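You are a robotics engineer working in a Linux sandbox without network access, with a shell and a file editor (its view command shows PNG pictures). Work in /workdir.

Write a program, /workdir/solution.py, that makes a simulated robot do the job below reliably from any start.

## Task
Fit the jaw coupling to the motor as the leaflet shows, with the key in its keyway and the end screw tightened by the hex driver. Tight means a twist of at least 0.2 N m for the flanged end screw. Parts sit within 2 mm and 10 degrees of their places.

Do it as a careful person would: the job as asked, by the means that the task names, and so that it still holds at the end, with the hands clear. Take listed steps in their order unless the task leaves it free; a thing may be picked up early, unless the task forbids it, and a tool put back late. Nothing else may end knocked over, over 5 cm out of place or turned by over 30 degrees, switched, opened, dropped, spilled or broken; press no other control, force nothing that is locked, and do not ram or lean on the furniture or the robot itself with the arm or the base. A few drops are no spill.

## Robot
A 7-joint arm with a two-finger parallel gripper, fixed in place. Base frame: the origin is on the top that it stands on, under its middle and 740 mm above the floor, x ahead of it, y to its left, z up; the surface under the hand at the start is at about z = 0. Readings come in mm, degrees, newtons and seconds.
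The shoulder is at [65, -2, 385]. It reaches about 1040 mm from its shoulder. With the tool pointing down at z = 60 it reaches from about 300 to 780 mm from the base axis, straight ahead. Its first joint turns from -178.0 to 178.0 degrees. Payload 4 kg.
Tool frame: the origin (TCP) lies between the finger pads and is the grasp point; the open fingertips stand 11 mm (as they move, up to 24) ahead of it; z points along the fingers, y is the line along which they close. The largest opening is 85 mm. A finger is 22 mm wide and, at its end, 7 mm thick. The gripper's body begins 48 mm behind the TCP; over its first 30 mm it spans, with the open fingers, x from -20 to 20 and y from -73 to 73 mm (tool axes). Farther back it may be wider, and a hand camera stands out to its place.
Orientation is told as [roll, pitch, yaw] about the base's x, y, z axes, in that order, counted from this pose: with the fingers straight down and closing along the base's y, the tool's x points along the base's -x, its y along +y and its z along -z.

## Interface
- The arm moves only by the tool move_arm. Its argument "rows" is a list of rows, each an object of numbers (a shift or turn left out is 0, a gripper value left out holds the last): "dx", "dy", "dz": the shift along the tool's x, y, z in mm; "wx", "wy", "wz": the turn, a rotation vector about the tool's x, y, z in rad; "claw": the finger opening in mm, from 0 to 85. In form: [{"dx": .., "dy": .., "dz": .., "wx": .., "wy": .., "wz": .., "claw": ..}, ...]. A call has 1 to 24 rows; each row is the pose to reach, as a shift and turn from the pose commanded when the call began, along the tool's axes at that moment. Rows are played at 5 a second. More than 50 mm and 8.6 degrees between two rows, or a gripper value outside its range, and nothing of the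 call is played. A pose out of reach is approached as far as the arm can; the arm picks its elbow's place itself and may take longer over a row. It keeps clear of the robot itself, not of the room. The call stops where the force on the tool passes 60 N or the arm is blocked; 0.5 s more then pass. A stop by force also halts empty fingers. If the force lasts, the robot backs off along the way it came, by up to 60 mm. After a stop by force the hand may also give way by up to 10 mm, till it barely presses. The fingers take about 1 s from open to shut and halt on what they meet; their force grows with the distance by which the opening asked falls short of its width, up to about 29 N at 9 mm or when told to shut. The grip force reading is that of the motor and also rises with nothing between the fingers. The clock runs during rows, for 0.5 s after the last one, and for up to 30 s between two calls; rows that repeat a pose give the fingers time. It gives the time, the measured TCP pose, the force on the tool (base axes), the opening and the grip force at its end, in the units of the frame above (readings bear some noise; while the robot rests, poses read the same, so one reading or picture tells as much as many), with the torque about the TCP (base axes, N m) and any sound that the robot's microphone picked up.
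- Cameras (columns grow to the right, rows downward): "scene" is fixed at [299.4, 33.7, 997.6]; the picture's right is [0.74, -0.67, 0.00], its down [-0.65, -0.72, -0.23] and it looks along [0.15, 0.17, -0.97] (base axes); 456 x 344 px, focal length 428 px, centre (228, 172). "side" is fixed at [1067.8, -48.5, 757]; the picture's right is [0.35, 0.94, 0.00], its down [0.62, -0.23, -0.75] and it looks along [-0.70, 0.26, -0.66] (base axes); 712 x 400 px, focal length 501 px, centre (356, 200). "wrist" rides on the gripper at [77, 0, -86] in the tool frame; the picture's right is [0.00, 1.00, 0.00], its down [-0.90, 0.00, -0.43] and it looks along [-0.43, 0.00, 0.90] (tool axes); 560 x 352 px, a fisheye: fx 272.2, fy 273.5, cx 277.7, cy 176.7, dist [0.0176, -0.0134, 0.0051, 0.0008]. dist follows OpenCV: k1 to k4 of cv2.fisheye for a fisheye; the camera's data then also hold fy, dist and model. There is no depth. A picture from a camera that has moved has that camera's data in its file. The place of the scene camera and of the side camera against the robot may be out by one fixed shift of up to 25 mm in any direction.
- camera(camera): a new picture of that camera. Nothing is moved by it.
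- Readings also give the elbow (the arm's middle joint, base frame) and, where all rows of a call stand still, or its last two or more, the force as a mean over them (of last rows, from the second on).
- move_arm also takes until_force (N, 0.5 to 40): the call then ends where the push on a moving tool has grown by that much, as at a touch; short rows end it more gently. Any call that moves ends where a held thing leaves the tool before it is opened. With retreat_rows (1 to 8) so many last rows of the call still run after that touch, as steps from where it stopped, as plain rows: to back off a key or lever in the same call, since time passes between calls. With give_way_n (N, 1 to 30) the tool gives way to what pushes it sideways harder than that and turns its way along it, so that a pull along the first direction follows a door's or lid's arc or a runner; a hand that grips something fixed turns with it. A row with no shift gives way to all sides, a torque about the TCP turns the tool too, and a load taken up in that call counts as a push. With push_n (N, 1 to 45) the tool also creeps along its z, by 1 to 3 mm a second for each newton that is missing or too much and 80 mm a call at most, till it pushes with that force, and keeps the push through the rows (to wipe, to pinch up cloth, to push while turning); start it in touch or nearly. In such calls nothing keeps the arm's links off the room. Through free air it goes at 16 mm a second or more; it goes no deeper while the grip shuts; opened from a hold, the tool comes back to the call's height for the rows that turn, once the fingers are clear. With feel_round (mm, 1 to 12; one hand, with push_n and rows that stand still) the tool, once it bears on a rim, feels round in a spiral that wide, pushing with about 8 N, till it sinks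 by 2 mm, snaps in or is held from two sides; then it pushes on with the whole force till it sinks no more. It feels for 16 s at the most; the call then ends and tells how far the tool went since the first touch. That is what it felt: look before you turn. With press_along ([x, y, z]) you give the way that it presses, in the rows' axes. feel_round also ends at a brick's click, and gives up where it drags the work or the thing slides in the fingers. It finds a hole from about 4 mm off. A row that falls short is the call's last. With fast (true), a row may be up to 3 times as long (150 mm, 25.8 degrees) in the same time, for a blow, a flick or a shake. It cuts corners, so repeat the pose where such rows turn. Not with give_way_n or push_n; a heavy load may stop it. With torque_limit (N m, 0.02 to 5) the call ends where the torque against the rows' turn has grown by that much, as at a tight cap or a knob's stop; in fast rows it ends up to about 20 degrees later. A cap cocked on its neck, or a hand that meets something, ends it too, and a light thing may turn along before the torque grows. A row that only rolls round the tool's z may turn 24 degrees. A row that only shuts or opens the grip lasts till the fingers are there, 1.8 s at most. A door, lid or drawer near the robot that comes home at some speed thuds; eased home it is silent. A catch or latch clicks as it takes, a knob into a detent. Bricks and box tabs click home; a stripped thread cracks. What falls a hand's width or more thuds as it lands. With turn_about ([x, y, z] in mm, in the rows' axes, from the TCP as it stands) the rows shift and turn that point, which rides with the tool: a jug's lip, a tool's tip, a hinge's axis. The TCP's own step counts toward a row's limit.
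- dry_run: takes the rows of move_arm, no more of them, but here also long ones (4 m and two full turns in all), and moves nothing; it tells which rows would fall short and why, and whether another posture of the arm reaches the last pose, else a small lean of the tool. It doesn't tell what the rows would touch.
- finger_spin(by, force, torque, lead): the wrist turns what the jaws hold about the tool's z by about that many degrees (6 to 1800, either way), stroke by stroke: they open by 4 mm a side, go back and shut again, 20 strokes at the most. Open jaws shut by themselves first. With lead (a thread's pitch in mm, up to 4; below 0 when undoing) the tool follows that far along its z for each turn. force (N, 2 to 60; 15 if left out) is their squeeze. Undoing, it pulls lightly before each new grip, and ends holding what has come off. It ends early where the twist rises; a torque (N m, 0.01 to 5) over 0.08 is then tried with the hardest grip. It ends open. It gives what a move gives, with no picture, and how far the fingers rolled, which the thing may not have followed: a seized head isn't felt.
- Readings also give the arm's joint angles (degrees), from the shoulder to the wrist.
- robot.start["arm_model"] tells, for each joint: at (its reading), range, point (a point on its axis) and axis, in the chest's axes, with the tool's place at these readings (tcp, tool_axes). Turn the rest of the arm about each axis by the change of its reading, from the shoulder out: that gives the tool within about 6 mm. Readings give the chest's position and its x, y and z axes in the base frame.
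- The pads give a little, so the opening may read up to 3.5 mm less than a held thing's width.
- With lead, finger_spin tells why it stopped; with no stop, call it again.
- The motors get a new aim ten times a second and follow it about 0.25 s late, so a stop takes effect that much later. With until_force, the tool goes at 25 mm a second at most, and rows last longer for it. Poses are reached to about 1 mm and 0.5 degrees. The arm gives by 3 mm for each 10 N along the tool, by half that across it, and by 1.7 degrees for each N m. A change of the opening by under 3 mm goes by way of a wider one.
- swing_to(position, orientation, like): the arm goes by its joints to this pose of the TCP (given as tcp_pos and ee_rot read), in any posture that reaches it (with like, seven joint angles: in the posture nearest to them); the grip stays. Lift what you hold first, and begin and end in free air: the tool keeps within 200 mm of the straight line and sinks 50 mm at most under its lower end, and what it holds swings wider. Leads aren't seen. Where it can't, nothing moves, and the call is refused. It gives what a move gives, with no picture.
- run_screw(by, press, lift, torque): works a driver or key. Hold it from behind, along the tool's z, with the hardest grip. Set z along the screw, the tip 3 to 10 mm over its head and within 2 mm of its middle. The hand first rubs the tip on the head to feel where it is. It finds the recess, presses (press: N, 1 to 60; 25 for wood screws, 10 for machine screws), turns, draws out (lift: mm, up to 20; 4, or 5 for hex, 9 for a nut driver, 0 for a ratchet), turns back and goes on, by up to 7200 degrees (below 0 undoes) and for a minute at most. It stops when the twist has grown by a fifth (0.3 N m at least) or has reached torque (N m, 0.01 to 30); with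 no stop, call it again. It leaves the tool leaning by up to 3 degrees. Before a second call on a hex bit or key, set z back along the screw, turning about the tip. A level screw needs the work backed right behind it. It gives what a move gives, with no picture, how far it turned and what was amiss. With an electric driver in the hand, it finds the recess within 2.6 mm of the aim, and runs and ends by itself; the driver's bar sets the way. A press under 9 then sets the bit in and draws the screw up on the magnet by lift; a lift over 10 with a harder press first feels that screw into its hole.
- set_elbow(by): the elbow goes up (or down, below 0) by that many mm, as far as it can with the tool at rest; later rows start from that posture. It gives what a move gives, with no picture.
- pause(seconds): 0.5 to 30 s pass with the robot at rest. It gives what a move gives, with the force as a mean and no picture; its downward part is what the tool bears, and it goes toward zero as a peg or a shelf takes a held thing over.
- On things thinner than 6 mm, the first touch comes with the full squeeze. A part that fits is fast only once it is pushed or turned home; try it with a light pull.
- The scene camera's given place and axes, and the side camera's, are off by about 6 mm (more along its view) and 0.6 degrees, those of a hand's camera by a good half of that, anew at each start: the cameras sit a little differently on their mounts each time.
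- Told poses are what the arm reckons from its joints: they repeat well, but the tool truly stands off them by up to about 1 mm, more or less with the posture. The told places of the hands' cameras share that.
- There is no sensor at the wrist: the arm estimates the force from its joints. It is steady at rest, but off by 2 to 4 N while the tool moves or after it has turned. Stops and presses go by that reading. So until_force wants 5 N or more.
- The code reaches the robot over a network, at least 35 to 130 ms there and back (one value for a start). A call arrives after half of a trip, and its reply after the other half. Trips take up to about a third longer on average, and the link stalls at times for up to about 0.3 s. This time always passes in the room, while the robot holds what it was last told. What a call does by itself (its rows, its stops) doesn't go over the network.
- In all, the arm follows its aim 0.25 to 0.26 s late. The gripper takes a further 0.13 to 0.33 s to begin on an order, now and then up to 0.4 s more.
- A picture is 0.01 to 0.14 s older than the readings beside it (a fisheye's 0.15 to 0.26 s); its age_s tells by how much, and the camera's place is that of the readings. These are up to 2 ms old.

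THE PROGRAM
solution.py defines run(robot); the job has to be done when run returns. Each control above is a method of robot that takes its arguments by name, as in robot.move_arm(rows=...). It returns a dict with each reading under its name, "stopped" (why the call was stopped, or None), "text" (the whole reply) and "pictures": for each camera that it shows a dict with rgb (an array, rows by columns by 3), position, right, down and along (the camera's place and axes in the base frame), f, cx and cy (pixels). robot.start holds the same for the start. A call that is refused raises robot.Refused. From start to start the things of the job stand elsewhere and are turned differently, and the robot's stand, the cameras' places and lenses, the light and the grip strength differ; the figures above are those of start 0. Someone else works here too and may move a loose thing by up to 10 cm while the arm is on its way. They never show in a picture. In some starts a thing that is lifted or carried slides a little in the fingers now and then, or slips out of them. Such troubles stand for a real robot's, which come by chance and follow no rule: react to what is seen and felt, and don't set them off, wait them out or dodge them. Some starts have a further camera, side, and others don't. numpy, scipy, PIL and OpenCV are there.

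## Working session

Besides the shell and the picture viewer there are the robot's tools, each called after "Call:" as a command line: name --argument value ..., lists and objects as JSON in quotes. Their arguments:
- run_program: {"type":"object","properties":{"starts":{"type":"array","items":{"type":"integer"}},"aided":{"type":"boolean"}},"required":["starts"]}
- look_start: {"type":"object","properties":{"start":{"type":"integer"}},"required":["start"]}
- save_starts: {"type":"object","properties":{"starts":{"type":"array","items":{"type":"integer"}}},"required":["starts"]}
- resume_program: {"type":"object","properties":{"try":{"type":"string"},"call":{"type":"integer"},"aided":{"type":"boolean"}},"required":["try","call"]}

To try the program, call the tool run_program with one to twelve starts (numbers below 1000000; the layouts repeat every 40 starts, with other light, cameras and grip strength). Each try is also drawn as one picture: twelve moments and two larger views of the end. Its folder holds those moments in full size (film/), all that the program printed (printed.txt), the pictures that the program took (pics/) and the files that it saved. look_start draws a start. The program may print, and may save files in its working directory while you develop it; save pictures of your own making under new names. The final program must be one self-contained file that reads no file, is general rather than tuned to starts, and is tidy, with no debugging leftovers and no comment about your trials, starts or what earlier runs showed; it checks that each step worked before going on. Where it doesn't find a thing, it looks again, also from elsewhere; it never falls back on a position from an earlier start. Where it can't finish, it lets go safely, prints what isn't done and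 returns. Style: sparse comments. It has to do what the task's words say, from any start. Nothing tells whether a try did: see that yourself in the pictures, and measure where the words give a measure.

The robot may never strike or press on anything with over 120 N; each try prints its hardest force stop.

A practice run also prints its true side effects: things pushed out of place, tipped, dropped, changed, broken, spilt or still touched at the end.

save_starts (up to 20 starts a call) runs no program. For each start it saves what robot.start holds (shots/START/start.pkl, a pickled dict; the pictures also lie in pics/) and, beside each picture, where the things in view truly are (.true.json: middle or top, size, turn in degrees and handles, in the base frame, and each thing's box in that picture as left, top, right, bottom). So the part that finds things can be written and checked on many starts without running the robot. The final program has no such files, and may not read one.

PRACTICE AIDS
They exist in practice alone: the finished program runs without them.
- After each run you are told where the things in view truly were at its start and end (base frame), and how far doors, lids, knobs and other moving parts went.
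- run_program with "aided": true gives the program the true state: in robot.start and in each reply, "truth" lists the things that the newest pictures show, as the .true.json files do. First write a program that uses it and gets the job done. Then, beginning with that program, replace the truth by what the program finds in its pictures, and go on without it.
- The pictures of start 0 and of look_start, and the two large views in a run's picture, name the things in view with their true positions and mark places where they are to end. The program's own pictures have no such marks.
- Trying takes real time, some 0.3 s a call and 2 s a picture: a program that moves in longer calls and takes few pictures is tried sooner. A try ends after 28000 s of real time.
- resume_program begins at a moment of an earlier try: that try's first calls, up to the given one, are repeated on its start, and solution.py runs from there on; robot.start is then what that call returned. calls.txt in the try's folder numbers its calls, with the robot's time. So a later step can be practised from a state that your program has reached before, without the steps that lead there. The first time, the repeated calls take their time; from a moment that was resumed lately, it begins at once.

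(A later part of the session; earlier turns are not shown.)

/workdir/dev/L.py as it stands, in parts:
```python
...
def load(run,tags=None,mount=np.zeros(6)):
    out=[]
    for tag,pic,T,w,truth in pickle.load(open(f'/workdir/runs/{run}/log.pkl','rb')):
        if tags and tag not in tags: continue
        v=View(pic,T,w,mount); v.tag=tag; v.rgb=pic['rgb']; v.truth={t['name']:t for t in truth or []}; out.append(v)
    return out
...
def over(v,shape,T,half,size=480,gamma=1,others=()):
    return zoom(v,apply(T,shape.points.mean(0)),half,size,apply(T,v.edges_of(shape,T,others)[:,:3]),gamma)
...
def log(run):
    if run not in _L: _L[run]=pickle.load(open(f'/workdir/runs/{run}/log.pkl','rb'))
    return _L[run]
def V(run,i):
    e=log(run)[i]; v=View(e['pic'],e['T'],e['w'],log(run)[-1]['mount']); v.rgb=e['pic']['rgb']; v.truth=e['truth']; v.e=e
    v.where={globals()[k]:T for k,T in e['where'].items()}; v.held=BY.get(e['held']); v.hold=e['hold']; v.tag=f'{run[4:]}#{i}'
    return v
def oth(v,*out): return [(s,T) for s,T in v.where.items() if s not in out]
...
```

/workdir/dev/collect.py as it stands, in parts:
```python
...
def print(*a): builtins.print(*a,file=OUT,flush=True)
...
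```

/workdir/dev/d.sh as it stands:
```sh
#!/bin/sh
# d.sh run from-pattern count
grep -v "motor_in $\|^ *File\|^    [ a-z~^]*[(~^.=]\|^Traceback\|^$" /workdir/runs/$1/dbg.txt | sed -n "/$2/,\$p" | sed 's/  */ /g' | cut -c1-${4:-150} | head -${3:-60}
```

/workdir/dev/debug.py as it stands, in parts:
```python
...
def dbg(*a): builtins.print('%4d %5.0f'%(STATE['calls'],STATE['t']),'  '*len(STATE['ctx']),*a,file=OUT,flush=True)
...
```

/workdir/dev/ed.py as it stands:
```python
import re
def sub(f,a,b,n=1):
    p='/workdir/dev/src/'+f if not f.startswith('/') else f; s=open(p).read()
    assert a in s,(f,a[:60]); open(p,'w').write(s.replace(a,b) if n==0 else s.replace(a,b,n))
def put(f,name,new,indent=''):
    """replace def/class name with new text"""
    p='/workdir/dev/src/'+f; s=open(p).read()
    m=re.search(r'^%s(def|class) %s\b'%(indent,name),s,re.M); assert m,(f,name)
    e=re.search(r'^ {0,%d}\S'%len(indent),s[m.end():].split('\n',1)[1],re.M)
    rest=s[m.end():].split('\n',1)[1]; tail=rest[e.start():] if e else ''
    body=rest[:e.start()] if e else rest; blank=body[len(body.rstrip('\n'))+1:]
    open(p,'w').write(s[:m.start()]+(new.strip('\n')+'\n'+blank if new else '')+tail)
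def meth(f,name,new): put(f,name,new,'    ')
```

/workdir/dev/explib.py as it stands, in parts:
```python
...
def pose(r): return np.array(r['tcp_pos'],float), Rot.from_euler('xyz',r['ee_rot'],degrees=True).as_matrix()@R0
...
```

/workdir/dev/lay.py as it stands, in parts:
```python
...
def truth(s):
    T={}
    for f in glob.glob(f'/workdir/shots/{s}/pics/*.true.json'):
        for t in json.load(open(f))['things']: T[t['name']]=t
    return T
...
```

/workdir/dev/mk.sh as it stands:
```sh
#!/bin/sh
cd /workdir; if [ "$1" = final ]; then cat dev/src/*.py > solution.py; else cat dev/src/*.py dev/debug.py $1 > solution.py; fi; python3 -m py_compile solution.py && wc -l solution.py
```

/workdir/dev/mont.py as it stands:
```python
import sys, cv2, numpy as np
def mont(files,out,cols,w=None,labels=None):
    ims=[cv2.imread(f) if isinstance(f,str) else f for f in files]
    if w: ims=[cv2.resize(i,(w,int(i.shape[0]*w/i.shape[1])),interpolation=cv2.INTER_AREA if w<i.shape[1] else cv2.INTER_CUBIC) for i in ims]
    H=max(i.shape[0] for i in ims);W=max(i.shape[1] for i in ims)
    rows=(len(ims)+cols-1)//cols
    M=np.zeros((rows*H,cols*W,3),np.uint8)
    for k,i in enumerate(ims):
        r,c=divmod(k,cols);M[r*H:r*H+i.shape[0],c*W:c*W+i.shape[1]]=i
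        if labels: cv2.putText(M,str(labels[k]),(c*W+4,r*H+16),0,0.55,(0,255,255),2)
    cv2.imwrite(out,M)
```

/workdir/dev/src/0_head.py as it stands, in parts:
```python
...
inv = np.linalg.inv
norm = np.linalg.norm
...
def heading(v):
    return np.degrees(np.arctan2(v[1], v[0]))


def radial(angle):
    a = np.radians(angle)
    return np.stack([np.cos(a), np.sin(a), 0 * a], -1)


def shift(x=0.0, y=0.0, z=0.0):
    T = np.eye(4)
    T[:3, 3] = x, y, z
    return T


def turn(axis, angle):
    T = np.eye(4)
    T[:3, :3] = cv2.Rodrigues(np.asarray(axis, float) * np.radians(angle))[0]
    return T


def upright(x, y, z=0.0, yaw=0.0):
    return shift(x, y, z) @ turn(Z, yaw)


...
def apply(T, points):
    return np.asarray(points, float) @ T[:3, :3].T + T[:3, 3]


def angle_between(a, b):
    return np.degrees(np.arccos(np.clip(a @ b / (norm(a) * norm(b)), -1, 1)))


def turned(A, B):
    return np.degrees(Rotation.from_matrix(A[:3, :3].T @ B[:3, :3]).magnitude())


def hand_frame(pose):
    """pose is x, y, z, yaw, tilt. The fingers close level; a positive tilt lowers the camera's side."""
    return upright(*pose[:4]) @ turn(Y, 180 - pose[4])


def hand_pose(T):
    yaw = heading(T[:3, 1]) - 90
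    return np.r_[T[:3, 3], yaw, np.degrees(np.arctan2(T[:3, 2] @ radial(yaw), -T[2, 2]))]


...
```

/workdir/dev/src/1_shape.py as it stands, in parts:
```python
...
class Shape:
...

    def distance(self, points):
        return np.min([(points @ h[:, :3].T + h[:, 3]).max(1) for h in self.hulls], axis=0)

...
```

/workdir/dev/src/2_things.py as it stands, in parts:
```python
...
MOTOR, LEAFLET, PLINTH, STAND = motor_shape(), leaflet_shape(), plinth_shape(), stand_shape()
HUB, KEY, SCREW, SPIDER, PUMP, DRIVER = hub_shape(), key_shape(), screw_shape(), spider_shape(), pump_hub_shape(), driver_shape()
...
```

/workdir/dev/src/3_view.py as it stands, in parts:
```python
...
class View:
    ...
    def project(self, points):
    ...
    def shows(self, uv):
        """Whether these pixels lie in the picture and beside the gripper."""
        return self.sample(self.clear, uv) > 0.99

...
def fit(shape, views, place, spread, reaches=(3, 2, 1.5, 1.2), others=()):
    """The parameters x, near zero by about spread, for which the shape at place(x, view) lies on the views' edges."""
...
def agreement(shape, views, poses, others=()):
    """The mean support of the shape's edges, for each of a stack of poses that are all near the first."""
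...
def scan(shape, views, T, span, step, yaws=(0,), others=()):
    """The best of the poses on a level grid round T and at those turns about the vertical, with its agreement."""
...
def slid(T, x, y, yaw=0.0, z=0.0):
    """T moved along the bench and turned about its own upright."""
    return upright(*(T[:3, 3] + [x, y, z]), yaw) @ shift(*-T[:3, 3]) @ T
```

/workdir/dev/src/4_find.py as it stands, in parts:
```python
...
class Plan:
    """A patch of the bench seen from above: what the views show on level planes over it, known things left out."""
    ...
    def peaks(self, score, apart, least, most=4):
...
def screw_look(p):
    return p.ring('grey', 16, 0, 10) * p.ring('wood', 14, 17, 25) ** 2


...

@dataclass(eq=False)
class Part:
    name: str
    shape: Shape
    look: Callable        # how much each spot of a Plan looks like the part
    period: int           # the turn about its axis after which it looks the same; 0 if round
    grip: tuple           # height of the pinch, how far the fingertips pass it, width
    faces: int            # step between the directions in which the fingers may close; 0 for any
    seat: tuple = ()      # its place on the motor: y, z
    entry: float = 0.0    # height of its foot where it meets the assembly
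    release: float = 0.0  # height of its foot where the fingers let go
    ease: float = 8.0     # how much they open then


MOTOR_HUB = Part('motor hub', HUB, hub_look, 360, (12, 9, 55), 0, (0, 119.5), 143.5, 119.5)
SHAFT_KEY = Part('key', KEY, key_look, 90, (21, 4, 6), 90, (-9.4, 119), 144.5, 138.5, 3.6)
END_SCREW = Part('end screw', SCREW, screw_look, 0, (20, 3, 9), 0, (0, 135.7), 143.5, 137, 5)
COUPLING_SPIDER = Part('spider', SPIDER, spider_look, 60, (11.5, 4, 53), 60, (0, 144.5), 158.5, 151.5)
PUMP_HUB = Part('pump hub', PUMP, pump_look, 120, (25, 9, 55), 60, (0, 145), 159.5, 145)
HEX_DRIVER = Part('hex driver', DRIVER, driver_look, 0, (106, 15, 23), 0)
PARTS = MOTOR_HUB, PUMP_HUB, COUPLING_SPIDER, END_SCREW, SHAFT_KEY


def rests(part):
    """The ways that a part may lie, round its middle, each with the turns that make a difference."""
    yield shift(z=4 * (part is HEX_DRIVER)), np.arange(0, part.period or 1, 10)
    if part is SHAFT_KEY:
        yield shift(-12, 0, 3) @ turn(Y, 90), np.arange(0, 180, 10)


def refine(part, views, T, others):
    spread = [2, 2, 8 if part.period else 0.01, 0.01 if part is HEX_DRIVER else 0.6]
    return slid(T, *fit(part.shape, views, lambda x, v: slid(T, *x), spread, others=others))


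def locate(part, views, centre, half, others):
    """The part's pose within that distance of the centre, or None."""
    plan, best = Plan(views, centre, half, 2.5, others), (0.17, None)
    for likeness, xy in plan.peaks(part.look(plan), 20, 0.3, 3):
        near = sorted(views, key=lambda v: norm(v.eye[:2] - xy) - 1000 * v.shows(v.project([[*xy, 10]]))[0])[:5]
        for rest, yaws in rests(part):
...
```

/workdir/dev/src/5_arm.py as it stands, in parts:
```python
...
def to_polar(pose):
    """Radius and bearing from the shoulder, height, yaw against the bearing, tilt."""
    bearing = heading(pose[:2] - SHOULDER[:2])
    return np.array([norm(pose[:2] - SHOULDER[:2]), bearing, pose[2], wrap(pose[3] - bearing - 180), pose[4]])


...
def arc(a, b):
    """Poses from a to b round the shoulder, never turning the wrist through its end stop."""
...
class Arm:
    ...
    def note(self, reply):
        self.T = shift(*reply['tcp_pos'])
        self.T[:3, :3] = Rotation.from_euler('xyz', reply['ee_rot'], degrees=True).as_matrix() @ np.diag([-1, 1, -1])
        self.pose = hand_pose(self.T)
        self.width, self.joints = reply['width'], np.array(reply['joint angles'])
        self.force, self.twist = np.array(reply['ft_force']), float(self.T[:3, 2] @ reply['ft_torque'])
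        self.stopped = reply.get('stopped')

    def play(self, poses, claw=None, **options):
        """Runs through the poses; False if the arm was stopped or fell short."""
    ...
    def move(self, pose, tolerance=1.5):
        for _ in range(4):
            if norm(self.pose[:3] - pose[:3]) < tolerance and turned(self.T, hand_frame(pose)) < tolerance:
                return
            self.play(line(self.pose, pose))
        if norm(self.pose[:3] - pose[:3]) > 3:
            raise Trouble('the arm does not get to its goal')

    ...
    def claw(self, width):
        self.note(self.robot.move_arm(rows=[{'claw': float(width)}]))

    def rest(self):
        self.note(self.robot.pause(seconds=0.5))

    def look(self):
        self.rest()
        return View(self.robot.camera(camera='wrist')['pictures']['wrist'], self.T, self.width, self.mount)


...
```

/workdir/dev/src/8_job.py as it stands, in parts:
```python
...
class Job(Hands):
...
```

```bash
cd /workdir && ls runs/022_start33 runs/022_start33/film; tail -5 runs/022_start33/calls.txt | cut -c1-200; cat dev/lay.py | head -30
```

```text
runs/022_start33:
calls.txt
dbg.txt
film
film.png
log.pkl
pics
printed.txt
solution.py

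runs/022_start33/film:
00_0s.png
01_30s.png
02_52s.png
03_94s.png
04_119s.png
05_150s.png
06_188s.png
07_234s.png
08_290s.png
09_386s.png
10_479s.png
11_564s.png
429 559.8 s move_arm
430 561.3 s move_arm
431 562.7 s move_arm
432 563.4 s move_arm
433 564.4 s move_arm
from geo import *
import glob
from mont import mont
def truth(s):
    T={}
    for f in glob.glob(f'/workdir/shots/{s}/pics/*.true.json'):
        for t in json.load(open(f))['things']: T[t['name']]=t
    return T
def start(s): return pickle.load(open(f'/workdir/shots/{s}/start.pkl','rb'))
if __name__=='__main__':
  L=[]
  for s in range(40):
    d=start(s);T=truth(s)
    cams={k:Cam(p) for k,p in d['pictures'].items()}
    c=cams['scene']
    im=c.ortho([480,130,0],600,2.5,grid=100)
    def px(p): return (int((p[0]-480)/2.5+240),int(-(p[1]-130)/2.5+240))
    cv2.circle(im,px([60,0]),int(720/2.5),(255,0,255),1);cv2.circle(im,px([60,0]),int(240/2.5),(255,0,255),1)
    L.append(im)
  mont(L[:20],'/tmp/m1.png',5,w=390,labels=range(20));mont(L[20:],'/tmp/m2.png',5,w=390,labels=range(20,40))
```

```bash
cd /workdir/dev && cat > st.py <<'E'
"""st.py run call -> prints python text that restores the Job state logged last before that call"""
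import sys,pickle,numpy as np
run,call=sys.argv[1],int(sys.argv[2])
L=pickle.load(open(f'/workdir/runs/{run}/log.pkl','rb'))
e=[x for x in L if x['call']<=call][-1]; n=[x for x in L if x['call']>call]
print('def restore(robot):\n    job=Job(robot); job.arm.mount=np.array(%r)'%L[-1]['mount'].tolist())
for k,T in e['where'].items(): print('    job.where[%s]=np.array(%r)'%(k,T.round(5).tolist()))
if e['held']:
    print('    job.held=[p for p in (*PARTS,HEX_DRIVER) if p.name==%r][0]; job.hold=job.taken=np.array(%r); job.held_width=job.arm.width'%(e['held'],e['hold'].round(6).tolist()))
print('    return job')
E
python3 st.py 022_start33 239 > /tmp/x.py; cat >> /tmp/x.py <<'E'
def show(job,tag):
    job.arm.look(); t=STATE['truth']; d=t.get('hex driver',{}); s=t.get('flanged end screw',{})
    dbg(tag,'drv',d.get('centre'),d.get('yaw'),d.get('tilt'),'screw',s.get('centre'),s.get('yaw'),'w',job.arm.width,'tcp',job.arm.pose.round(1),'rel %.0f'%to_polar(job.arm.pose)[3])
def _run(robot):
    job=restore(robot); show(job,'start')
    job.arm.move(job.arm.pose+[0,0,0,0,0]); job.arm.claw(33); show(job,'open')
    job.arm.play(arc(job.arm.pose,job.arm.pose+[0,0,0,145,0])); show(job,'back')
    for i in range(5):
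        r=robot.finger_spin(by=720,force=15,torque=0.35,lead=1); job.arm.note(r); dbg(r['text'][:330]); show(job,'spun')
    job.arm.claw(0); show(job,'shut')
    p=job.arm.pose.copy(); tip=p[:3]-115*Z
    for lean in (1.5,3):
        T=shift(*tip)@turn(radial(p[3]+90),lean)@shift(*-tip)@hand_frame(p)
        job.arm.play([hand_pose(T)]); show(job,'lean'); job.arm.claw(40); job.arm.rest(); show(job,'open'); job.arm.claw(0)
E
./mk.sh /tmp/x.py; sed -n 228,242p ../runs/022_start33/calls.txt
```

```text
1462 solution.py
228 267.6 s move_arm
229 268.9 s move_arm
230 270.5 s move_arm
231 272.1 s move_arm
232 273.1 s move_arm
233 273.8 s move_arm
234 274.6 s move_arm
235 275.4 s move_arm
236 276.1 s move_arm
237 277.5 s move_arm
238 278.6 s pause
239 278.6 s camera
240 279.4 s move_arm
241 284.8 s move_arm
242 287.4 s move_arm
```

Call:
resume_program --try "022_start33" --call 239 --aided true

```text
start 33: the program ran to its end; ended at 513 s after 42 calls; force stops 0; side effects: none; picture: runs/023_start33/film.png
truly, at the start (base frame, mm): motor hub middle [655.0, 373.0, 20.0], turned 103.0 degrees; coupling spider middle [641.0, 69.0, 8.0], turned 173.0 degrees; pump hub middle [687.0, 288.0, 20.0], turned -135.0 degrees; flanged end screw middle [476.0, 86.0, 11.0], turned 7.0 degrees; hex driver middle [292.0, 2.0, 71.0], turned -131.0 degrees
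truly, at the end (base frame, mm): motor hub middle [537.0, 170.0, 139.0], turned -135.0 degrees; coupling spider middle [641.0, 69.0, 8.0], turned 173.0 degrees; pump hub middle [687.0, 288.0, 20.0], turned -135.0 degrees; flanged end screw middle [537.0, 170.0, 141.0], turned 152.0 degrees; hex driver middle [556.0, 162.0, 213.0], turned 121.0 degrees; parts block middle [328.0, 44.0, 17.0], turned -131.0 degrees; leaflet middle [796.0, -60.0, 133.0], turned -124.0 degrees
```

```bash
cd /workdir/dev; r=$(ls ../runs | tail -1); echo $r; ./d.sh $r start 40 400
```

```text
023_start33
 2 280 start drv [537.0, 169.0, 222.0] 105.0 0 screw [537.0, 170.0, 147.0] 143.0 w 23.7 tcp [537.4 170. 269.3 54.6 -0. ] rel -145
 5 282 open drv [537.0, 169.0, 222.0] 105.0 0 screw [537.0, 170.0, 147.0] 143.0 w 33.3 tcp [537.4 170. 269.3 54.6 -0. ] rel -145
 8 288 back drv [537.0, 169.0, 222.0] 105.0 0 screw [537.0, 170.0, 147.0] 143.0 w 33.3 tcp [ 537.3 170.3 269.3 -160.5 -0.1] rel -0
 9 338 t: 338.1
tcp_pos: [536.6, 169.0, 267.3]
ee_rot: [0.1, -0.4, 19.1]
ft_force: [3.8, -0.4, 0.6]
mean force: [3.94, -0.47, 0.21]
ft_torque: [-0.91, 0.13, 0.71]
width: 35.5
grip_force: 0.0
joint angles: [43.2, 37.4, 39.8, 87.9, -25.8, 63.7, -158.7]
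elbow: [253.0, 171.9, 717.2]
chest position: [0.1, -0.2, 384.8]
chest axes: [[1.0, 0.0
 11 339 spun drv [537.0, 170.0, 220.0] 114.0 0 screw [537.0, 170.0, 145.0] 151.0 w 35.5 tcp [536.6 169. 267.4 19.1 0.4] rel 180
 12 398 t: 398.0
tcp_pos: [537.4, 170.1, 265.7]
ee_rot: [-0.6, -0.8, 19.2]
ft_force: [3.5, 1.8, 1.0]
mean force: [3.32, 1.59, 1.02]
ft_torque: [-1.28, 0.19, 0.62]
width: 35.8
grip_force: 0.1
joint angles: [44.2, 37.6, 40.7, 88.3, -26.0, 63.0, -158.7]
elbow: [251.0, 175.9, 715.9]
chest position: [0.1, -0.2, 384.8]
chest axes: [[1.0, 0.0,
 14 399 spun drv [538.0, 169.0, 218.0] 123.0 0 screw [537.0, 170.0, 143.0] 161.0 w 35.8 tcp [537.3 170.1 265.7 19.2 0.8] rel 180
 15 458 t: 458.1
tcp_pos: [536.0, 169.8, 263.5]
ee_rot: [-0.6, -0.8, 19.3]
ft_force: [3.1, 0.5, -1.2]
mean force: [3.24, 0.36, -1.16]
ft_torque: [-1.04, 0.06, 0.67]
width: 35.2
grip_force: 0.0
joint angles: [44.6, 37.7, 41.1, 88.8, -26.3, 62.7, -158.3]
elbow: [249.9, 178.0, 714.7]
chest position: [0.1, -0.2, 384.8]
```

```bash
cd /workdir/dev; grep -E "drv|STOP|SOUND|turn|roll|twist|stop" ../runs/023_start33/dbg.txt | cut -c1-220 | tail -12; cat ../runs/023_start33/printed.txt | head; ls ../runs/023_start33/film
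```

```text
  11   339  spun drv [537.0, 170.0, 220.0] 114.0 0 screw [537.0, 170.0, 145.0] 151.0 w 35.5 tcp [536.6 169.  267.4  19.1   0.4] rel 180
  14   399  spun drv [538.0, 169.0, 218.0] 123.0 0 screw [537.0, 170.0, 143.0] 161.0 w 35.8 tcp [537.3 170.1 265.7  19.2   0.8] rel 180
  17   459  spun drv [537.0, 169.0, 216.0] 134.0 0 screw [537.0, 170.0, 141.0] 172.0 w 35.2 tcp [536.  169.8 263.6  19.3   0.8] rel 180
  18   481  STOP finger_spin the twist at the wrist rose to the torque asked for [536.4, 170.0, 263.4] [0.4, 0.0, -0.5] 35.5
  20   482  spun drv [538.0, 170.0, 216.0] 116.0 0 screw [537.0, 170.0, 141.0] 153.0 w 35.5 tcp [ 536.4  170.   263.4 -181.    -0.2] rel -21
  21   494  STOP finger_spin the twist at the wrist rose to the torque asked for [535.6, 170.0, 263.6] [-1.5, -0.7, -0.7] 35.8
  23   496  spun drv [555.0, 162.0, 214.0] 121.0 17 screw [537.0, 170.0, 141.0] 152.0 w 35.8 tcp [ 535.6  170.   263.6 -193.6   -0.5] rel -33
  26   498  shut drv [556.0, 162.0, 213.0] 121.0 18 screw [537.0, 170.0, 141.0] 152.0 w 0.0 tcp [ 535.6  170.   263.6 -193.6   -0.5] rel -33
  29   500  lean drv [556.0, 162.0, 213.0] 121.0 18 screw [537.0, 170.0, 141.0] 152.0 w 0.0 tcp [ 532.4  170.5  263.8 -193.6   -1.9] rel -33
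  33   504  open drv [556.0, 162.0, 213.0] 121.0 18 screw [537.0, 170.0, 141.0] 152.0 w 40.0 tcp [ 532.3  170.4  263.7 -193.6   -1.9] rel -33
  37   507  lean drv [556.0, 162.0, 213.0] 121.0 18 screw [537.0, 170.0, 141.0] 152.0 w 0.0 tcp [ 529.7  171.7  263.8 -193.1   -3.4] rel -33
  41   511  open drv [556.0, 162.0, 213.0] 121.0 18 screw [537.0, 170.0, 141.0] 152.0 w 40.0 tcp [ 529.7  171.8  263.8 -193.1   -3.4] rel -33
00_0s.png
01_19s.png
02_47s.png
03_63s.png
04_94s.png
05_119s.png
06_142s.png
07_176s.png
08_210s.png
09_247s.png
10_398s.png
11_513s.png
```

```bash
cd /workdir/dev; for r in 022_start33 022_start0; do ./d.sh $r "mount key" 44 130 | grep -v "motor_in\|follow"; done
```

```text
 104 135 mount key
 114 150 <feel False left [ 0.24 -0.07 0.02] foot F [0.1 0. 0.3]
 121 156 <grip True polar [463. -4. 42. -32. 0.] w 6.1/22
 125 158 <inspect_hold #25 hold [-0.17 -0.15 42.15] pitch -0.1 err[ 0. -0.5 0.1] yaw-0 tilt 1/3 a0.76
 125 158 insert key
 128 163 <inspect_hold #26 hold [-0.43 -0.15 42.07] pitch -0.1 err[-0.4 0. -0.7] yaw-0 tilt 0/2 a0.89
 134 168 <inspect_hold #27 hold [-0.89 -0.14 40.65] pitch 1.7 err[-0.2 0. 1.7] yaw-0 tilt 2/2 a0.97
 139 173 <feel False left [-0.59 0.2 -0.28] foot 138.2 F [ 1.4 -3.5 2.1]
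 148 181 <mount (2.28,0.28,0.58) [([531.0, 176.0, 131.0], 135.0, 0)]
 148 181 mount end screw
 158 196 <feel False left [-0.26 -0.2 0.12] foot F [ 0.3 -0.3 -1. ]
 165 202 <grip True polar [ 425. 12. 43. -131. 0.] w 9.6/25
 168 204 <inspect_hold #33 hold [-0.13 0.01 42.42] pitch 0.0 err[ 0.5 -0.2 0.4] yaw0 tilt 0/1 a0.54
 168 204 insert end screw
 172 212 <inspect_hold #34 hold [ 0.31 0.02 41.53] pitch -0.4 err[-0.3 -0.2 1.9] yaw0 tilt 1/1 a0.87
 178 216 <inspect_hold #35 hold [ 0.11 0.11 41.46] pitch -0.4 err[-0.1 -0.5 0.9] yaw0 tilt 0/1 a0.80
 183 222 <feel False left [0.38 0.22 0.62] foot 137.6 F [-0.6 1.9 3.4]
 192 230 <mount (-2.00,-0.00,0.79) [([537.0, 170.0, 147.0], 173.0, 0)]
 192 230 tighten
 201 240 <feel False left [-0.52 -0.03 0.57] foot F [-1.6 -0.4 1.5]
 208 246 <grip True polar [234. 1. 119. -1. 10.] w 23.7/39
 211 248 <inspect_hold #41 hold [ 18.58 -0.02 112.62] pitch -10.3 err[-0.5 0.1 1.1] yaw0 tilt 0/0 a0.94
 214 253 <inspect_hold #42 hold [ 18.76 -0.27 112.69] pitch -10.4 err[-0.1 0.1 1.2] yaw0 tilt 0/1 a0.77
 217 255 <inspect_hold #43 hold [ 18.75 -0.09 112.67] pitch -10.4 err[0.2 0.3 1.3] yaw0 tilt 0/1 a0.77
 217 255 <sight_tip hold [ 17.94 -0.41 112.82] err[ 1. -0. 1.3] yaw0 tilt 0/1
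 222 261 <feel True left [-0.28 0.4 5.87] foot 159.9 F [-0.9 -1.2 1. ]
 228 268 <feel True left [0.11 1.03 3.59] foot 156.6 F [-0.1 -0.6 0.6]
 229 269 <twist (-25, 4) tip [537.55 170.38 154.32] rel -115 w 23.7 t7 -0.13 F [1.5 1.6 1. ]
 229 269 <engage head [537.76 169.26 158.03] tip [537.55 170.38 154.32]
 230 270 <twist (-30,) tip [537.93 170.12 154.31] rel -145 w 23.7 t7 -0.41 F [0.1 1.9 5.5]
 230 270 regrip 54.60 [ 0. 0. 115.] y180
 239 279 run_down 3.73
 247 293 <feel True left [-0.27 0.52 5.19] foot 158.2 F [ 1. -0.8 1.3]
 105 140 mount key
 115 154 <feel False left [ 0.02 0.07 -0.27] foot F [ 1.1 -0.6 1.3]
 122 160 <grip True polar [559. 13. 42. -52. 0.] w 6.0/13
 125 162 <inspect_hold #25 hold [ 0.04 0. 39.95] pitch 0.3 err[ 0.7 -0.5 1.9] yaw0 tilt 0/0 a0.97
 125 162 insert key
 128 166 <inspect_hold #26 hold [ 0.04 0. 42.03] pitch 0.5 err[ 0.8 -0.2 0.1] yaw0 tilt 1/0 a0.96
 134 171 <inspect_hold #27 hold [ 0. 0. 42.02] pitch 0.6 err[ 0.9 -0. -0. ] yaw1 tilt 0/1 a0.98
 139 177 <feel True left [-0.16 -0.08 2.54] foot 140.8 F [-2. 1.3 2.1]
 143 180 <inspect_hold #28 hold [-0.07 0. 42. ] pitch 0.6 err[ 0.8 -0.5 0.2] yaw0 tilt 0/1 a0.97
 148 186 <feel True left [ 0.15 -0.07 3.08] foot 141.4 F [-1.1 0.1 1.3]
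 155 192 <inspect_hold #29 hold [ 0.01 0. 42.02] pitch 0.6 err[ 1.1 0.3 -0.5] yaw0 tilt 0/1 a0.97
 160 198 <feel False left [ 0.37 -0.09 0.25] foot 138.5 F [ 0.1 -1.4 -1.3]
 169 207 <mount (2.16,-0.02,0.72) [([550.0, 201.0, 131.0], -93.0, 0)]
 169 207 mount end screw
 169 207 set_aside end screw
 176 215 <grip False polar [772. 28. 92. 2. -22.] w 40.8/40
 176 215 search end screw [748.8 365.2 -0.1]
 188 224 set_aside end screw
 200 239 <feel False left [-0.68 0.22 -0.13] foot F [-0.9 -0.8 0.4]
 210 250 <grip False polar [759. 22. 98. 53. -22.] w 40.4/40
 210 250 set_aside end screw
 214 253 <grip False polar [758. 22. 152. 52. -22.] w 40.4/40
 214 253 set_aside end screw
 223 264 <feel False left [ 0.5 0.25 -0.18] foot F [-0.7 1.1 0.1]
 233 274 <grip False polar [762. 22. 94. 53. -32.] w 39.6/40
 233 274 set_aside end screw
 237 277 <grip False polar [763. 22. 152. 53. -22.] w 39.6/40
 237 277 set_aside end screw
```

```bash
cd /workdir/dev; cat > /tmp/a.py <<'E'
import lay,numpy as np
for s in range(40):
    T=lay.truth(s)
    o=[]
    for n,t in T.items():
        if t.get('tilt',0)>3 and n!='leaflet': o.append((n,t['centre'],t['yaw'],t['tilt']))
    miss=[n for n in ('shaft key','flanged end screw') if n not in T]
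    if o or miss: print(s,o,miss)
print(lay.truth(8).keys())
E
PYTHONPATH=. python3 /tmp/a.py; ./d.sh 022_start8 "survey" 3 600;  ./d.sh 022_start8 "mount key" 6 200; ./d.sh 022_start23 "mount motor" 30 150
```

```text
 59 68 <survey mount [ 2.03 3. -2.06 0.01 0.2 -0.07] motor [466.7 -99.1 0. ] y-45 motor hub [337.2 281.5 0.1] y106; pump hub [546.6 27.7 0. ] y-0; spider [378.2 54.3 0.2] y46; end screw [ 513.4 -274.5 -0.1] y-0; key [ 577.5 -184.2 3.4] y11; hex driver [ 696. -172.6 4. ] y0;
 59 68 mount motor hub
 63 88 <follow #14 True err[ 0.6 -0.6 -0.5] yaw-0 tilt 0/0
 100 133 mount key
 100 133 set_aside key
 100 133 TROUBLE in set_aside the key lies where the hand cannot take it
 100 133 Traceback (most recent call last):
 try: _run(Spy(robot))
 try: r=f(self,*a,**k)
 59 69 mount motor hub
 59 69 set_aside motor hub
 63 91 <follow #14 True err[ 0.7 -0.8 -0.6] yaw2 tilt 0/0
 66 94 <follow #15 True err[ 0.9 -0.8 -0.6] yaw-0 tilt 0/0
 70 101 <feel False left [-0.21 0.15 0.17] foot F [ 0.7 -0.8 1.5]
 77 107 <grip True polar [787. 11. 24. 10. -22.] w 53.4/71
 80 110 put_down [668.2 208.9 0. ] y-120
 83 113 <inspect_hold #17 hold [-5.83 -0.14 24.11] pitch 21.9 err[ 0.7 -0.5 -0.6] yaw-1 tilt 0/0 a0.77
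 86 118 <feel True left [0.06 0.39 7.35] foot 4.4 F [ 0.4 -0.4 0.2]
 93 125 <follow #18 True err[ 0.2 -0.5 -0.5] yaw-0 tilt 0/0
 96 129 <follow #19 True err[ 0.5 -0.6 -0.5] yaw0 tilt 0/0
 98 134 <feel False left [ 0.25 -0.38 0.18] foot F [-0.3 2.4 1.4]
 105 140 <grip True polar [643. 19. 24. 26. -0.] w 53.4/71
 106 141 TROUBLE in mount the motor hub slipped out of the fingers
 106 141 Traceback (most recent call last):
 try: _run(Spy(robot))
 try: r=f(self,*a,**k)
 raise Trouble(f'the {part.name} slipped out of the fingers')
<run_path>.Trouble: the motor hub slipped out of the fingersTraceback (most recent call last):
  File "/tmp/a.py", line 1, in <module>
    import lay,numpy as np
  File "/workdir/dev/lay.py", line 1, in <module>
    from geo import *
  File "/workdir/dev/geo.py", line 1, in <module>
    import numpy as np, cv2, pickle, json
ModuleNotFoundError: No module named 'cv2'
```

```bash
cd /workdir/dev; echo $PYTHONPATH; cp /tmp/a.py a.py; python3 a.py; cat ../runs/022_start23/calls.txt | tail -4; cat > a.py <<'E'
from L import *
v=V('022_start8',13); print({k:(t['centre'],t['yaw'],t.get('tilt')) for k,t in v.truth.items()})
vs=[V('022_start8',i) for i in range(14)]
T=V('022_start8',14).where[KEY]; print(T, V('022_start8',14).where[STAND], STAND.distance(apply(inv(V('022_start8',14).where[STAND]),apply(T,KEY.points))).min())
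vs=sorted(vs,key=lambda v:norm(v.eye-T[:3,3])-1000*v.shows(v.project([T[:3,3]]))[0])[:4]
mont([over(v,KEY,T,40,size=360) for v in vs],'/tmp/m1.png',4)
E
python3 a.py
```

```text
1 [] ['shaft key']
4 [] ['shaft key']
8 [('shaft key', [590.0, -182.0, 3.0], 12.0, 90)] []
10 [] ['shaft key']
12 [] ['shaft key']
17 [] ['shaft key']
18 [] ['shaft key']
22 [] ['shaft key']
29 [] ['shaft key']
33 [] ['shaft key']
34 [] ['shaft key']
39 [('shaft key', [516.0, 71.0, 3.0], -44.0, 90)] []
dict_keys(['motor hub', 'shaft key', 'coupling spider', 'pump hub', 'flanged end screw', 'hex driver', 'parts block'])
103 137.2 s move_arm
104 138.0 s move_arm
105 140.0 s move_arm
106 140.9 s move_arm
{'motor hub': ([338.0, 281.0, 20.0], 106.0, 0), 'shaft key': ([590.0, -182.0, 3.0], 12.0, 90), 'coupling spider': ([378.0, 54.0, 8.0], 167.0, 0), 'pump hub': ([547.0, 28.0, 20.0], 0.0, 0), 'flanged end screw': ([513.0, -275.0, 11.0], 167.0, 0), 'leaflet': ([628.0, 181.0, 133.0], -45.0, 0)}
[[   0.     -0.19    0.98  577.53]
 [   0.      0.98    0.19 -184.24]
 [  -1.      0.      0.      3.44]
 [   0.      0.      0.      1.  ]] [[   0.96    0.27    0.    696.27]
 [  -0.27    0.96    0.   -173.13]
 [   0.      0.      1.      0.  ]
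 [   0.      0.      0.      1.  ]] 6.280491613678869
```

View /tmp/m1.png

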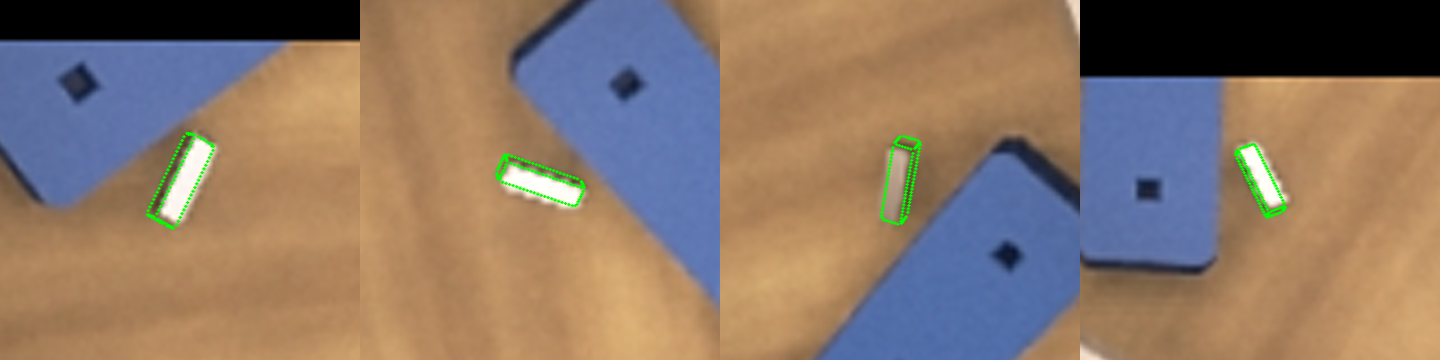

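```bash
cd /workdir/dev; cp -r src src_022; cat > a.py <<'E'
from ed import *
import re
# ---- shapes
sub('1_shape.py',"""    def distance(self, points):""","""    @property
    def middle(self):
        return Z * self.points[:, 2].max() / 2

    def distance(self, points):""")
# ---- parts
p='/workdir/dev/src/4_find.py'; s=open(p).read()
s=s[:s.index('@dataclass(eq=False)')]+'''@dataclass(eq=False)
class Part:
    name: str
    shape: Shape
    look: Callable        # how much each spot of a Plan looks like the part
    period: int           # the turn about its axis after which it looks the same; 0 if round
    fallen: tuple         # the tilts, other than upright, at which it can rest
    grip: tuple           # height of the pinch, how far the fingertips pass it, width
    faces: int            # step between the directions in which the fingers may close; 0 for any
    seat: tuple = ()      # its place on the motor: y, z
    entry: float = 0.0    # height of its foot where it meets the assembly
    release: float = 0.0  # height of its foot where the fingers let go
    ease: float = 8.0     # how much they open then


MOTOR_HUB = Part('motor hub', HUB, hub_look, 360, (90, 180), (12, 9, 55), 0, (0, 119.5), 143.5, 119.5)
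SHAFT_KEY = Part('key', KEY, key_look, 90, (90,), (21, 4, 6), 90, (-9.4, 119), 144.5, 138.5, 3.6)
END_SCREW = Part('end screw', SCREW, screw_look, 0, (59, 139, 180), (20, 3, 9), 0, (0, 135.7), 143.5, 137, 5)
COUPLING_SPIDER = Part('spider', SPIDER, spider_look, 60, (90,), (11.5, 4, 53), 60, (0, 144.5), 158.5, 151.5)
PUMP_HUB = Part('pump hub', PUMP, pump_look, 120, (90, 180), (25, 9, 55), 60, (0, 145), 159.5, 145)
HEX_DRIVER = Part('hex driver', DRIVER, driver_look, 0, (90,), (106, 15, 23), 0)
PARTS = MOTOR_HUB, PUMP_HUB, COUPLING_SPIDER, END_SCREW, SHAFT_KEY
REVERSIBLE = SHAFT_KEY, COUPLING_SPIDER


def tilt_of(T):
    return angle_between(T[:3, 2], Z)


def grounded(shape, T):
    """T moved so that the shape rests on the bench with its middle over the origin."""
    return shift(*-apply(T, shape.middle)[:2], -apply(T, shape.points)[:, 2].min()) @ T


def reversed_pose(shape, T):
    return T @ shift(*2 * shape.middle) @ turn(X, 180)


def refine(part, views, T, others):
    in_stand = part is HEX_DRIVER and tilt_of(T) < 20
    spread = [2, 2, 8 if part.period or 20 < tilt_of(T) < 160 else 0.01, 0.01 if in_stand else 0.6]
    return slid(T, *fit(part.shape, views, lambda x, v: slid(T, *x), spread, others=others))


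def matches(part, views, xy, tilt, others):
    """How well the part, resting at that tilt near xy, agrees with the views, and its pose."""
    rest = grounded(part.shape, turn(Y, tilt))
    if part is HEX_DRIVER:
        rest = shift(-35 * (tilt > 0), 0, 4 * (tilt == 0)) @ rest
    yaws = np.arange(0, (part.period or 1) if tilt % 180 == 0 else 180 if part in REVERSIBLE else 360, 10)
    T = max((scan(part.shape, views, upright(*xy, 0, a) @ rest, 7.5, 1.5, others=others) for a in yaws), key=lambda r: r[0])[1]
    T = refine(part, views, T, others)
    return agreement(part.shape, views, T[None], others)[0], T


def locate(part, views, centre, half, others):
    """The part's pose within that distance of the centre, or None."""
    plan, best = Plan(views, centre, half, 2.5, others), (0.17, None)
    for likeness, xy in plan.peaks(part.look(plan), 20, 0.3, 3):
        near = sorted(views, key=lambda v: norm(v.eye[:2] - xy) - 1000 * v.shows(v.project([[*xy, 10]]))[0])[:5]
        for tilt in (0, *part.fallen):
            if likeness > best[0]:
                value, T = matches(part, near, xy, tilt, others)
                best = max(best, (likeness * value * (0.9 if tilt else 1), T), key=lambda r: r[0])
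    return best[1]


def like(part, T, old):
    """Of the poses that look the same as T, the one nearest to old."""
    same = [T @ turn(Z, a) for a in np.arange(0, 360, part.period or 2)]
    if part in REVERSIBLE:
        same += [reversed_pose(part.shape, S) for S in same]
    return min(same, key=lambda S: turned(S, old))
'''
open(p,'w').write(s)
E
python3 a.py; cat > a.py <<'E'
from L import *
run='022_start0'
for i,e in enumerate(log(run)):
    t=e['truth'].get('flanged end screw')
    if i>30: print(i,e['ctx'][-2:],t and (t['centre'],t['yaw'],t['tilt']))
E
python3 a.py
```

```text
31 ['mount:key'] ([749.0, 365.0, 11.0], -80.0, 0)
32 ['set_aside:end screw', 'grip:end screw'] ([749.0, 365.0, 11.0], -80.0, 0)
33 ['set_aside:end screw', 'grip:end screw'] ([766.0, 289.0, 8.0], -53.0, 56)
34 ['mount:end screw', 'search:end screw'] ([766.0, 289.0, 8.0], -53.0, 56)
35 ['mount:end screw', 'search:end screw'] ([766.0, 289.0, 8.0], -53.0, 56)
36 ['mount:end screw', 'search:end screw'] ([766.0, 289.0, 8.0], -53.0, 56)
37 ['set_aside:end screw', 'grip:end screw'] ([766.0, 289.0, 8.0], -53.0, 56)
38 ['set_aside:end screw', 'grip:end screw'] ([766.0, 289.0, 8.0], -53.0, 56)
39 ['set_aside:end screw', 'grip:end screw'] ([766.0, 289.0, 8.0], -53.0, 56)
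40 ['set_aside:end screw', 'grip:end screw'] ([776.0, 290.0, 8.0], -76.0, 56)
41 ['set_aside:end screw', 'grip:end screw'] ([776.0, 290.0, 8.0], -76.0, 56)
42 ['set_aside:end screw', 'grip:end screw'] ([776.0, 290.0, 8.0], -76.0, 56)
43 ['set_aside:end screw', 'grip:end screw'] ([776.0, 290.0, 8.0], -76.0, 56)
44 ['set_aside:end screw', 'grip:end screw'] ([783.0, 292.0, 8.0], -75.0, 56)
45 ['set_aside:end screw', 'grip:end screw'] ([783.0, 292.0, 8.0], -75.0, 56)
46 ['set_aside:end screw', 'grip:end screw'] ([783.0, 292.0, 8.0], -75.0, 56)
47 ['set_aside:end screw', 'grip:end screw'] ([783.0, 292.0, 8.0], -75.0, 56)
48 ['set_aside:end screw', 'grip:end screw'] ([791.0, 294.0, 8.0], -75.0, 56)
49 ['set_aside:end screw', 'grip:end screw'] ([791.0, 294.0, 8.0], -75.0, 56)
50 ['set_aside:end screw', 'grip:end screw'] ([791.0, 294.0, 8.0], -75.0, 56)
51 ['set_aside:end screw', 'grip:end screw'] ([791.0, 294.0, 8.0], -75.0, 56)
52 ['set_aside:end screw', 'grip:end screw'] ([798.0, 296.0, 8.0], -75.0, 56)
```

```bash
cd /workdir/dev; sed -i 's/(59, 139, 180)/(57, 139, 180)/' src/4_find.py; cat > a.py <<'E'
from L import *
run='022_start0'; ims=[]
for idx in ([32],[33],[34,35,36],[37],[38],[37,38],[39],[40],[41],[42]):
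    vs=[V(run,i) for i in idx]; v=vs[0]; t=v.truth['flanged end screw']; c=np.array(t['centre'])
    t0=time.time(); o=oth(v,SCREW); p=Plan(vs,c,130,2.5,o); pk=p.peaks(screw_look(p),20,0.1,2)
    T=locate(END_SCREW,vs,c,130,o); dt=time.time()-t0
    print(idx,[(round(a,2),(b-c[:2]).round()) for a,b in pk],T is not None and ((apply(T,SCREW.middle)-c).round(1),round(tilt_of(T)),round(heading(T[:3,2]))),'%.1fs'%dt,[round(float(matches(END_SCREW,vs,pk[0][1],a,o)[0]),2) for a in (0,57,139,180)])
    if T is not None: ims.append(over(v,SCREW,T,35,size=300))
mont(ims,'/tmp/m1.png',5)
E
python3 a.py
```

```text
[32] [(1.0, array([0., 0.])), (0.15, array([-98., 110.]))] (array([-0.8, -0.2,  0.3]), 180, 0) 0.3s [0.68, 0.48, 0.59, 0.76]
[33] [(0.16, array([5., 8.]))] False 0.0s [0.76, 0.65, 0.74, 0.99]
[34, 35, 36] [(0.68, array([0., 2.]))] (array([-0.4, -0.2,  0.7]), 57, 102) 0.9s [0.59, 0.73, 0.61, 0.56]
[37] [(0.6, array([0., 2.]))] (array([-0.2, -0.2,  0.6]), 57, 102) 0.3s [0.56, 0.76, 0.63, 0.54]
[38] [(0.77, array([0., 2.]))] (array([-0.3, -0.3,  0.6]), 57, 102) 0.3s [0.47, 0.8, 0.58, 0.47]
[37, 38] [(0.68, array([0., 2.]))] (array([-0.3, -0.2,  0.6]), 57, 102) 0.6s [0.49, 0.78, 0.6, 0.45]
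[39] [(0.57, array([2., 5.]))] (array([-0.4, -0.6,  0.6]), 57, 101) 0.3s [0.39, 0.74, 0.56, 0.41]
[40] [(0.64, array([-2.,  2.]))] (array([0.3, 1. , 0.6]), 57, 165) 0.3s [0.54, 0.8, 0.72, 0.62]
[41] [(0.64, array([-2.,  0.]))] (array([0.4, 0.6, 0.6]), 57, 168) 0.3s [0.5, 0.73, 0.72, 0.61]
[42] [(0.7, array([-2.,  0.]))] (array([0.3, 0.4, 0.6]), 57, 165) 0.3s [0.56, 0.76, 0.7, 0.57]
```

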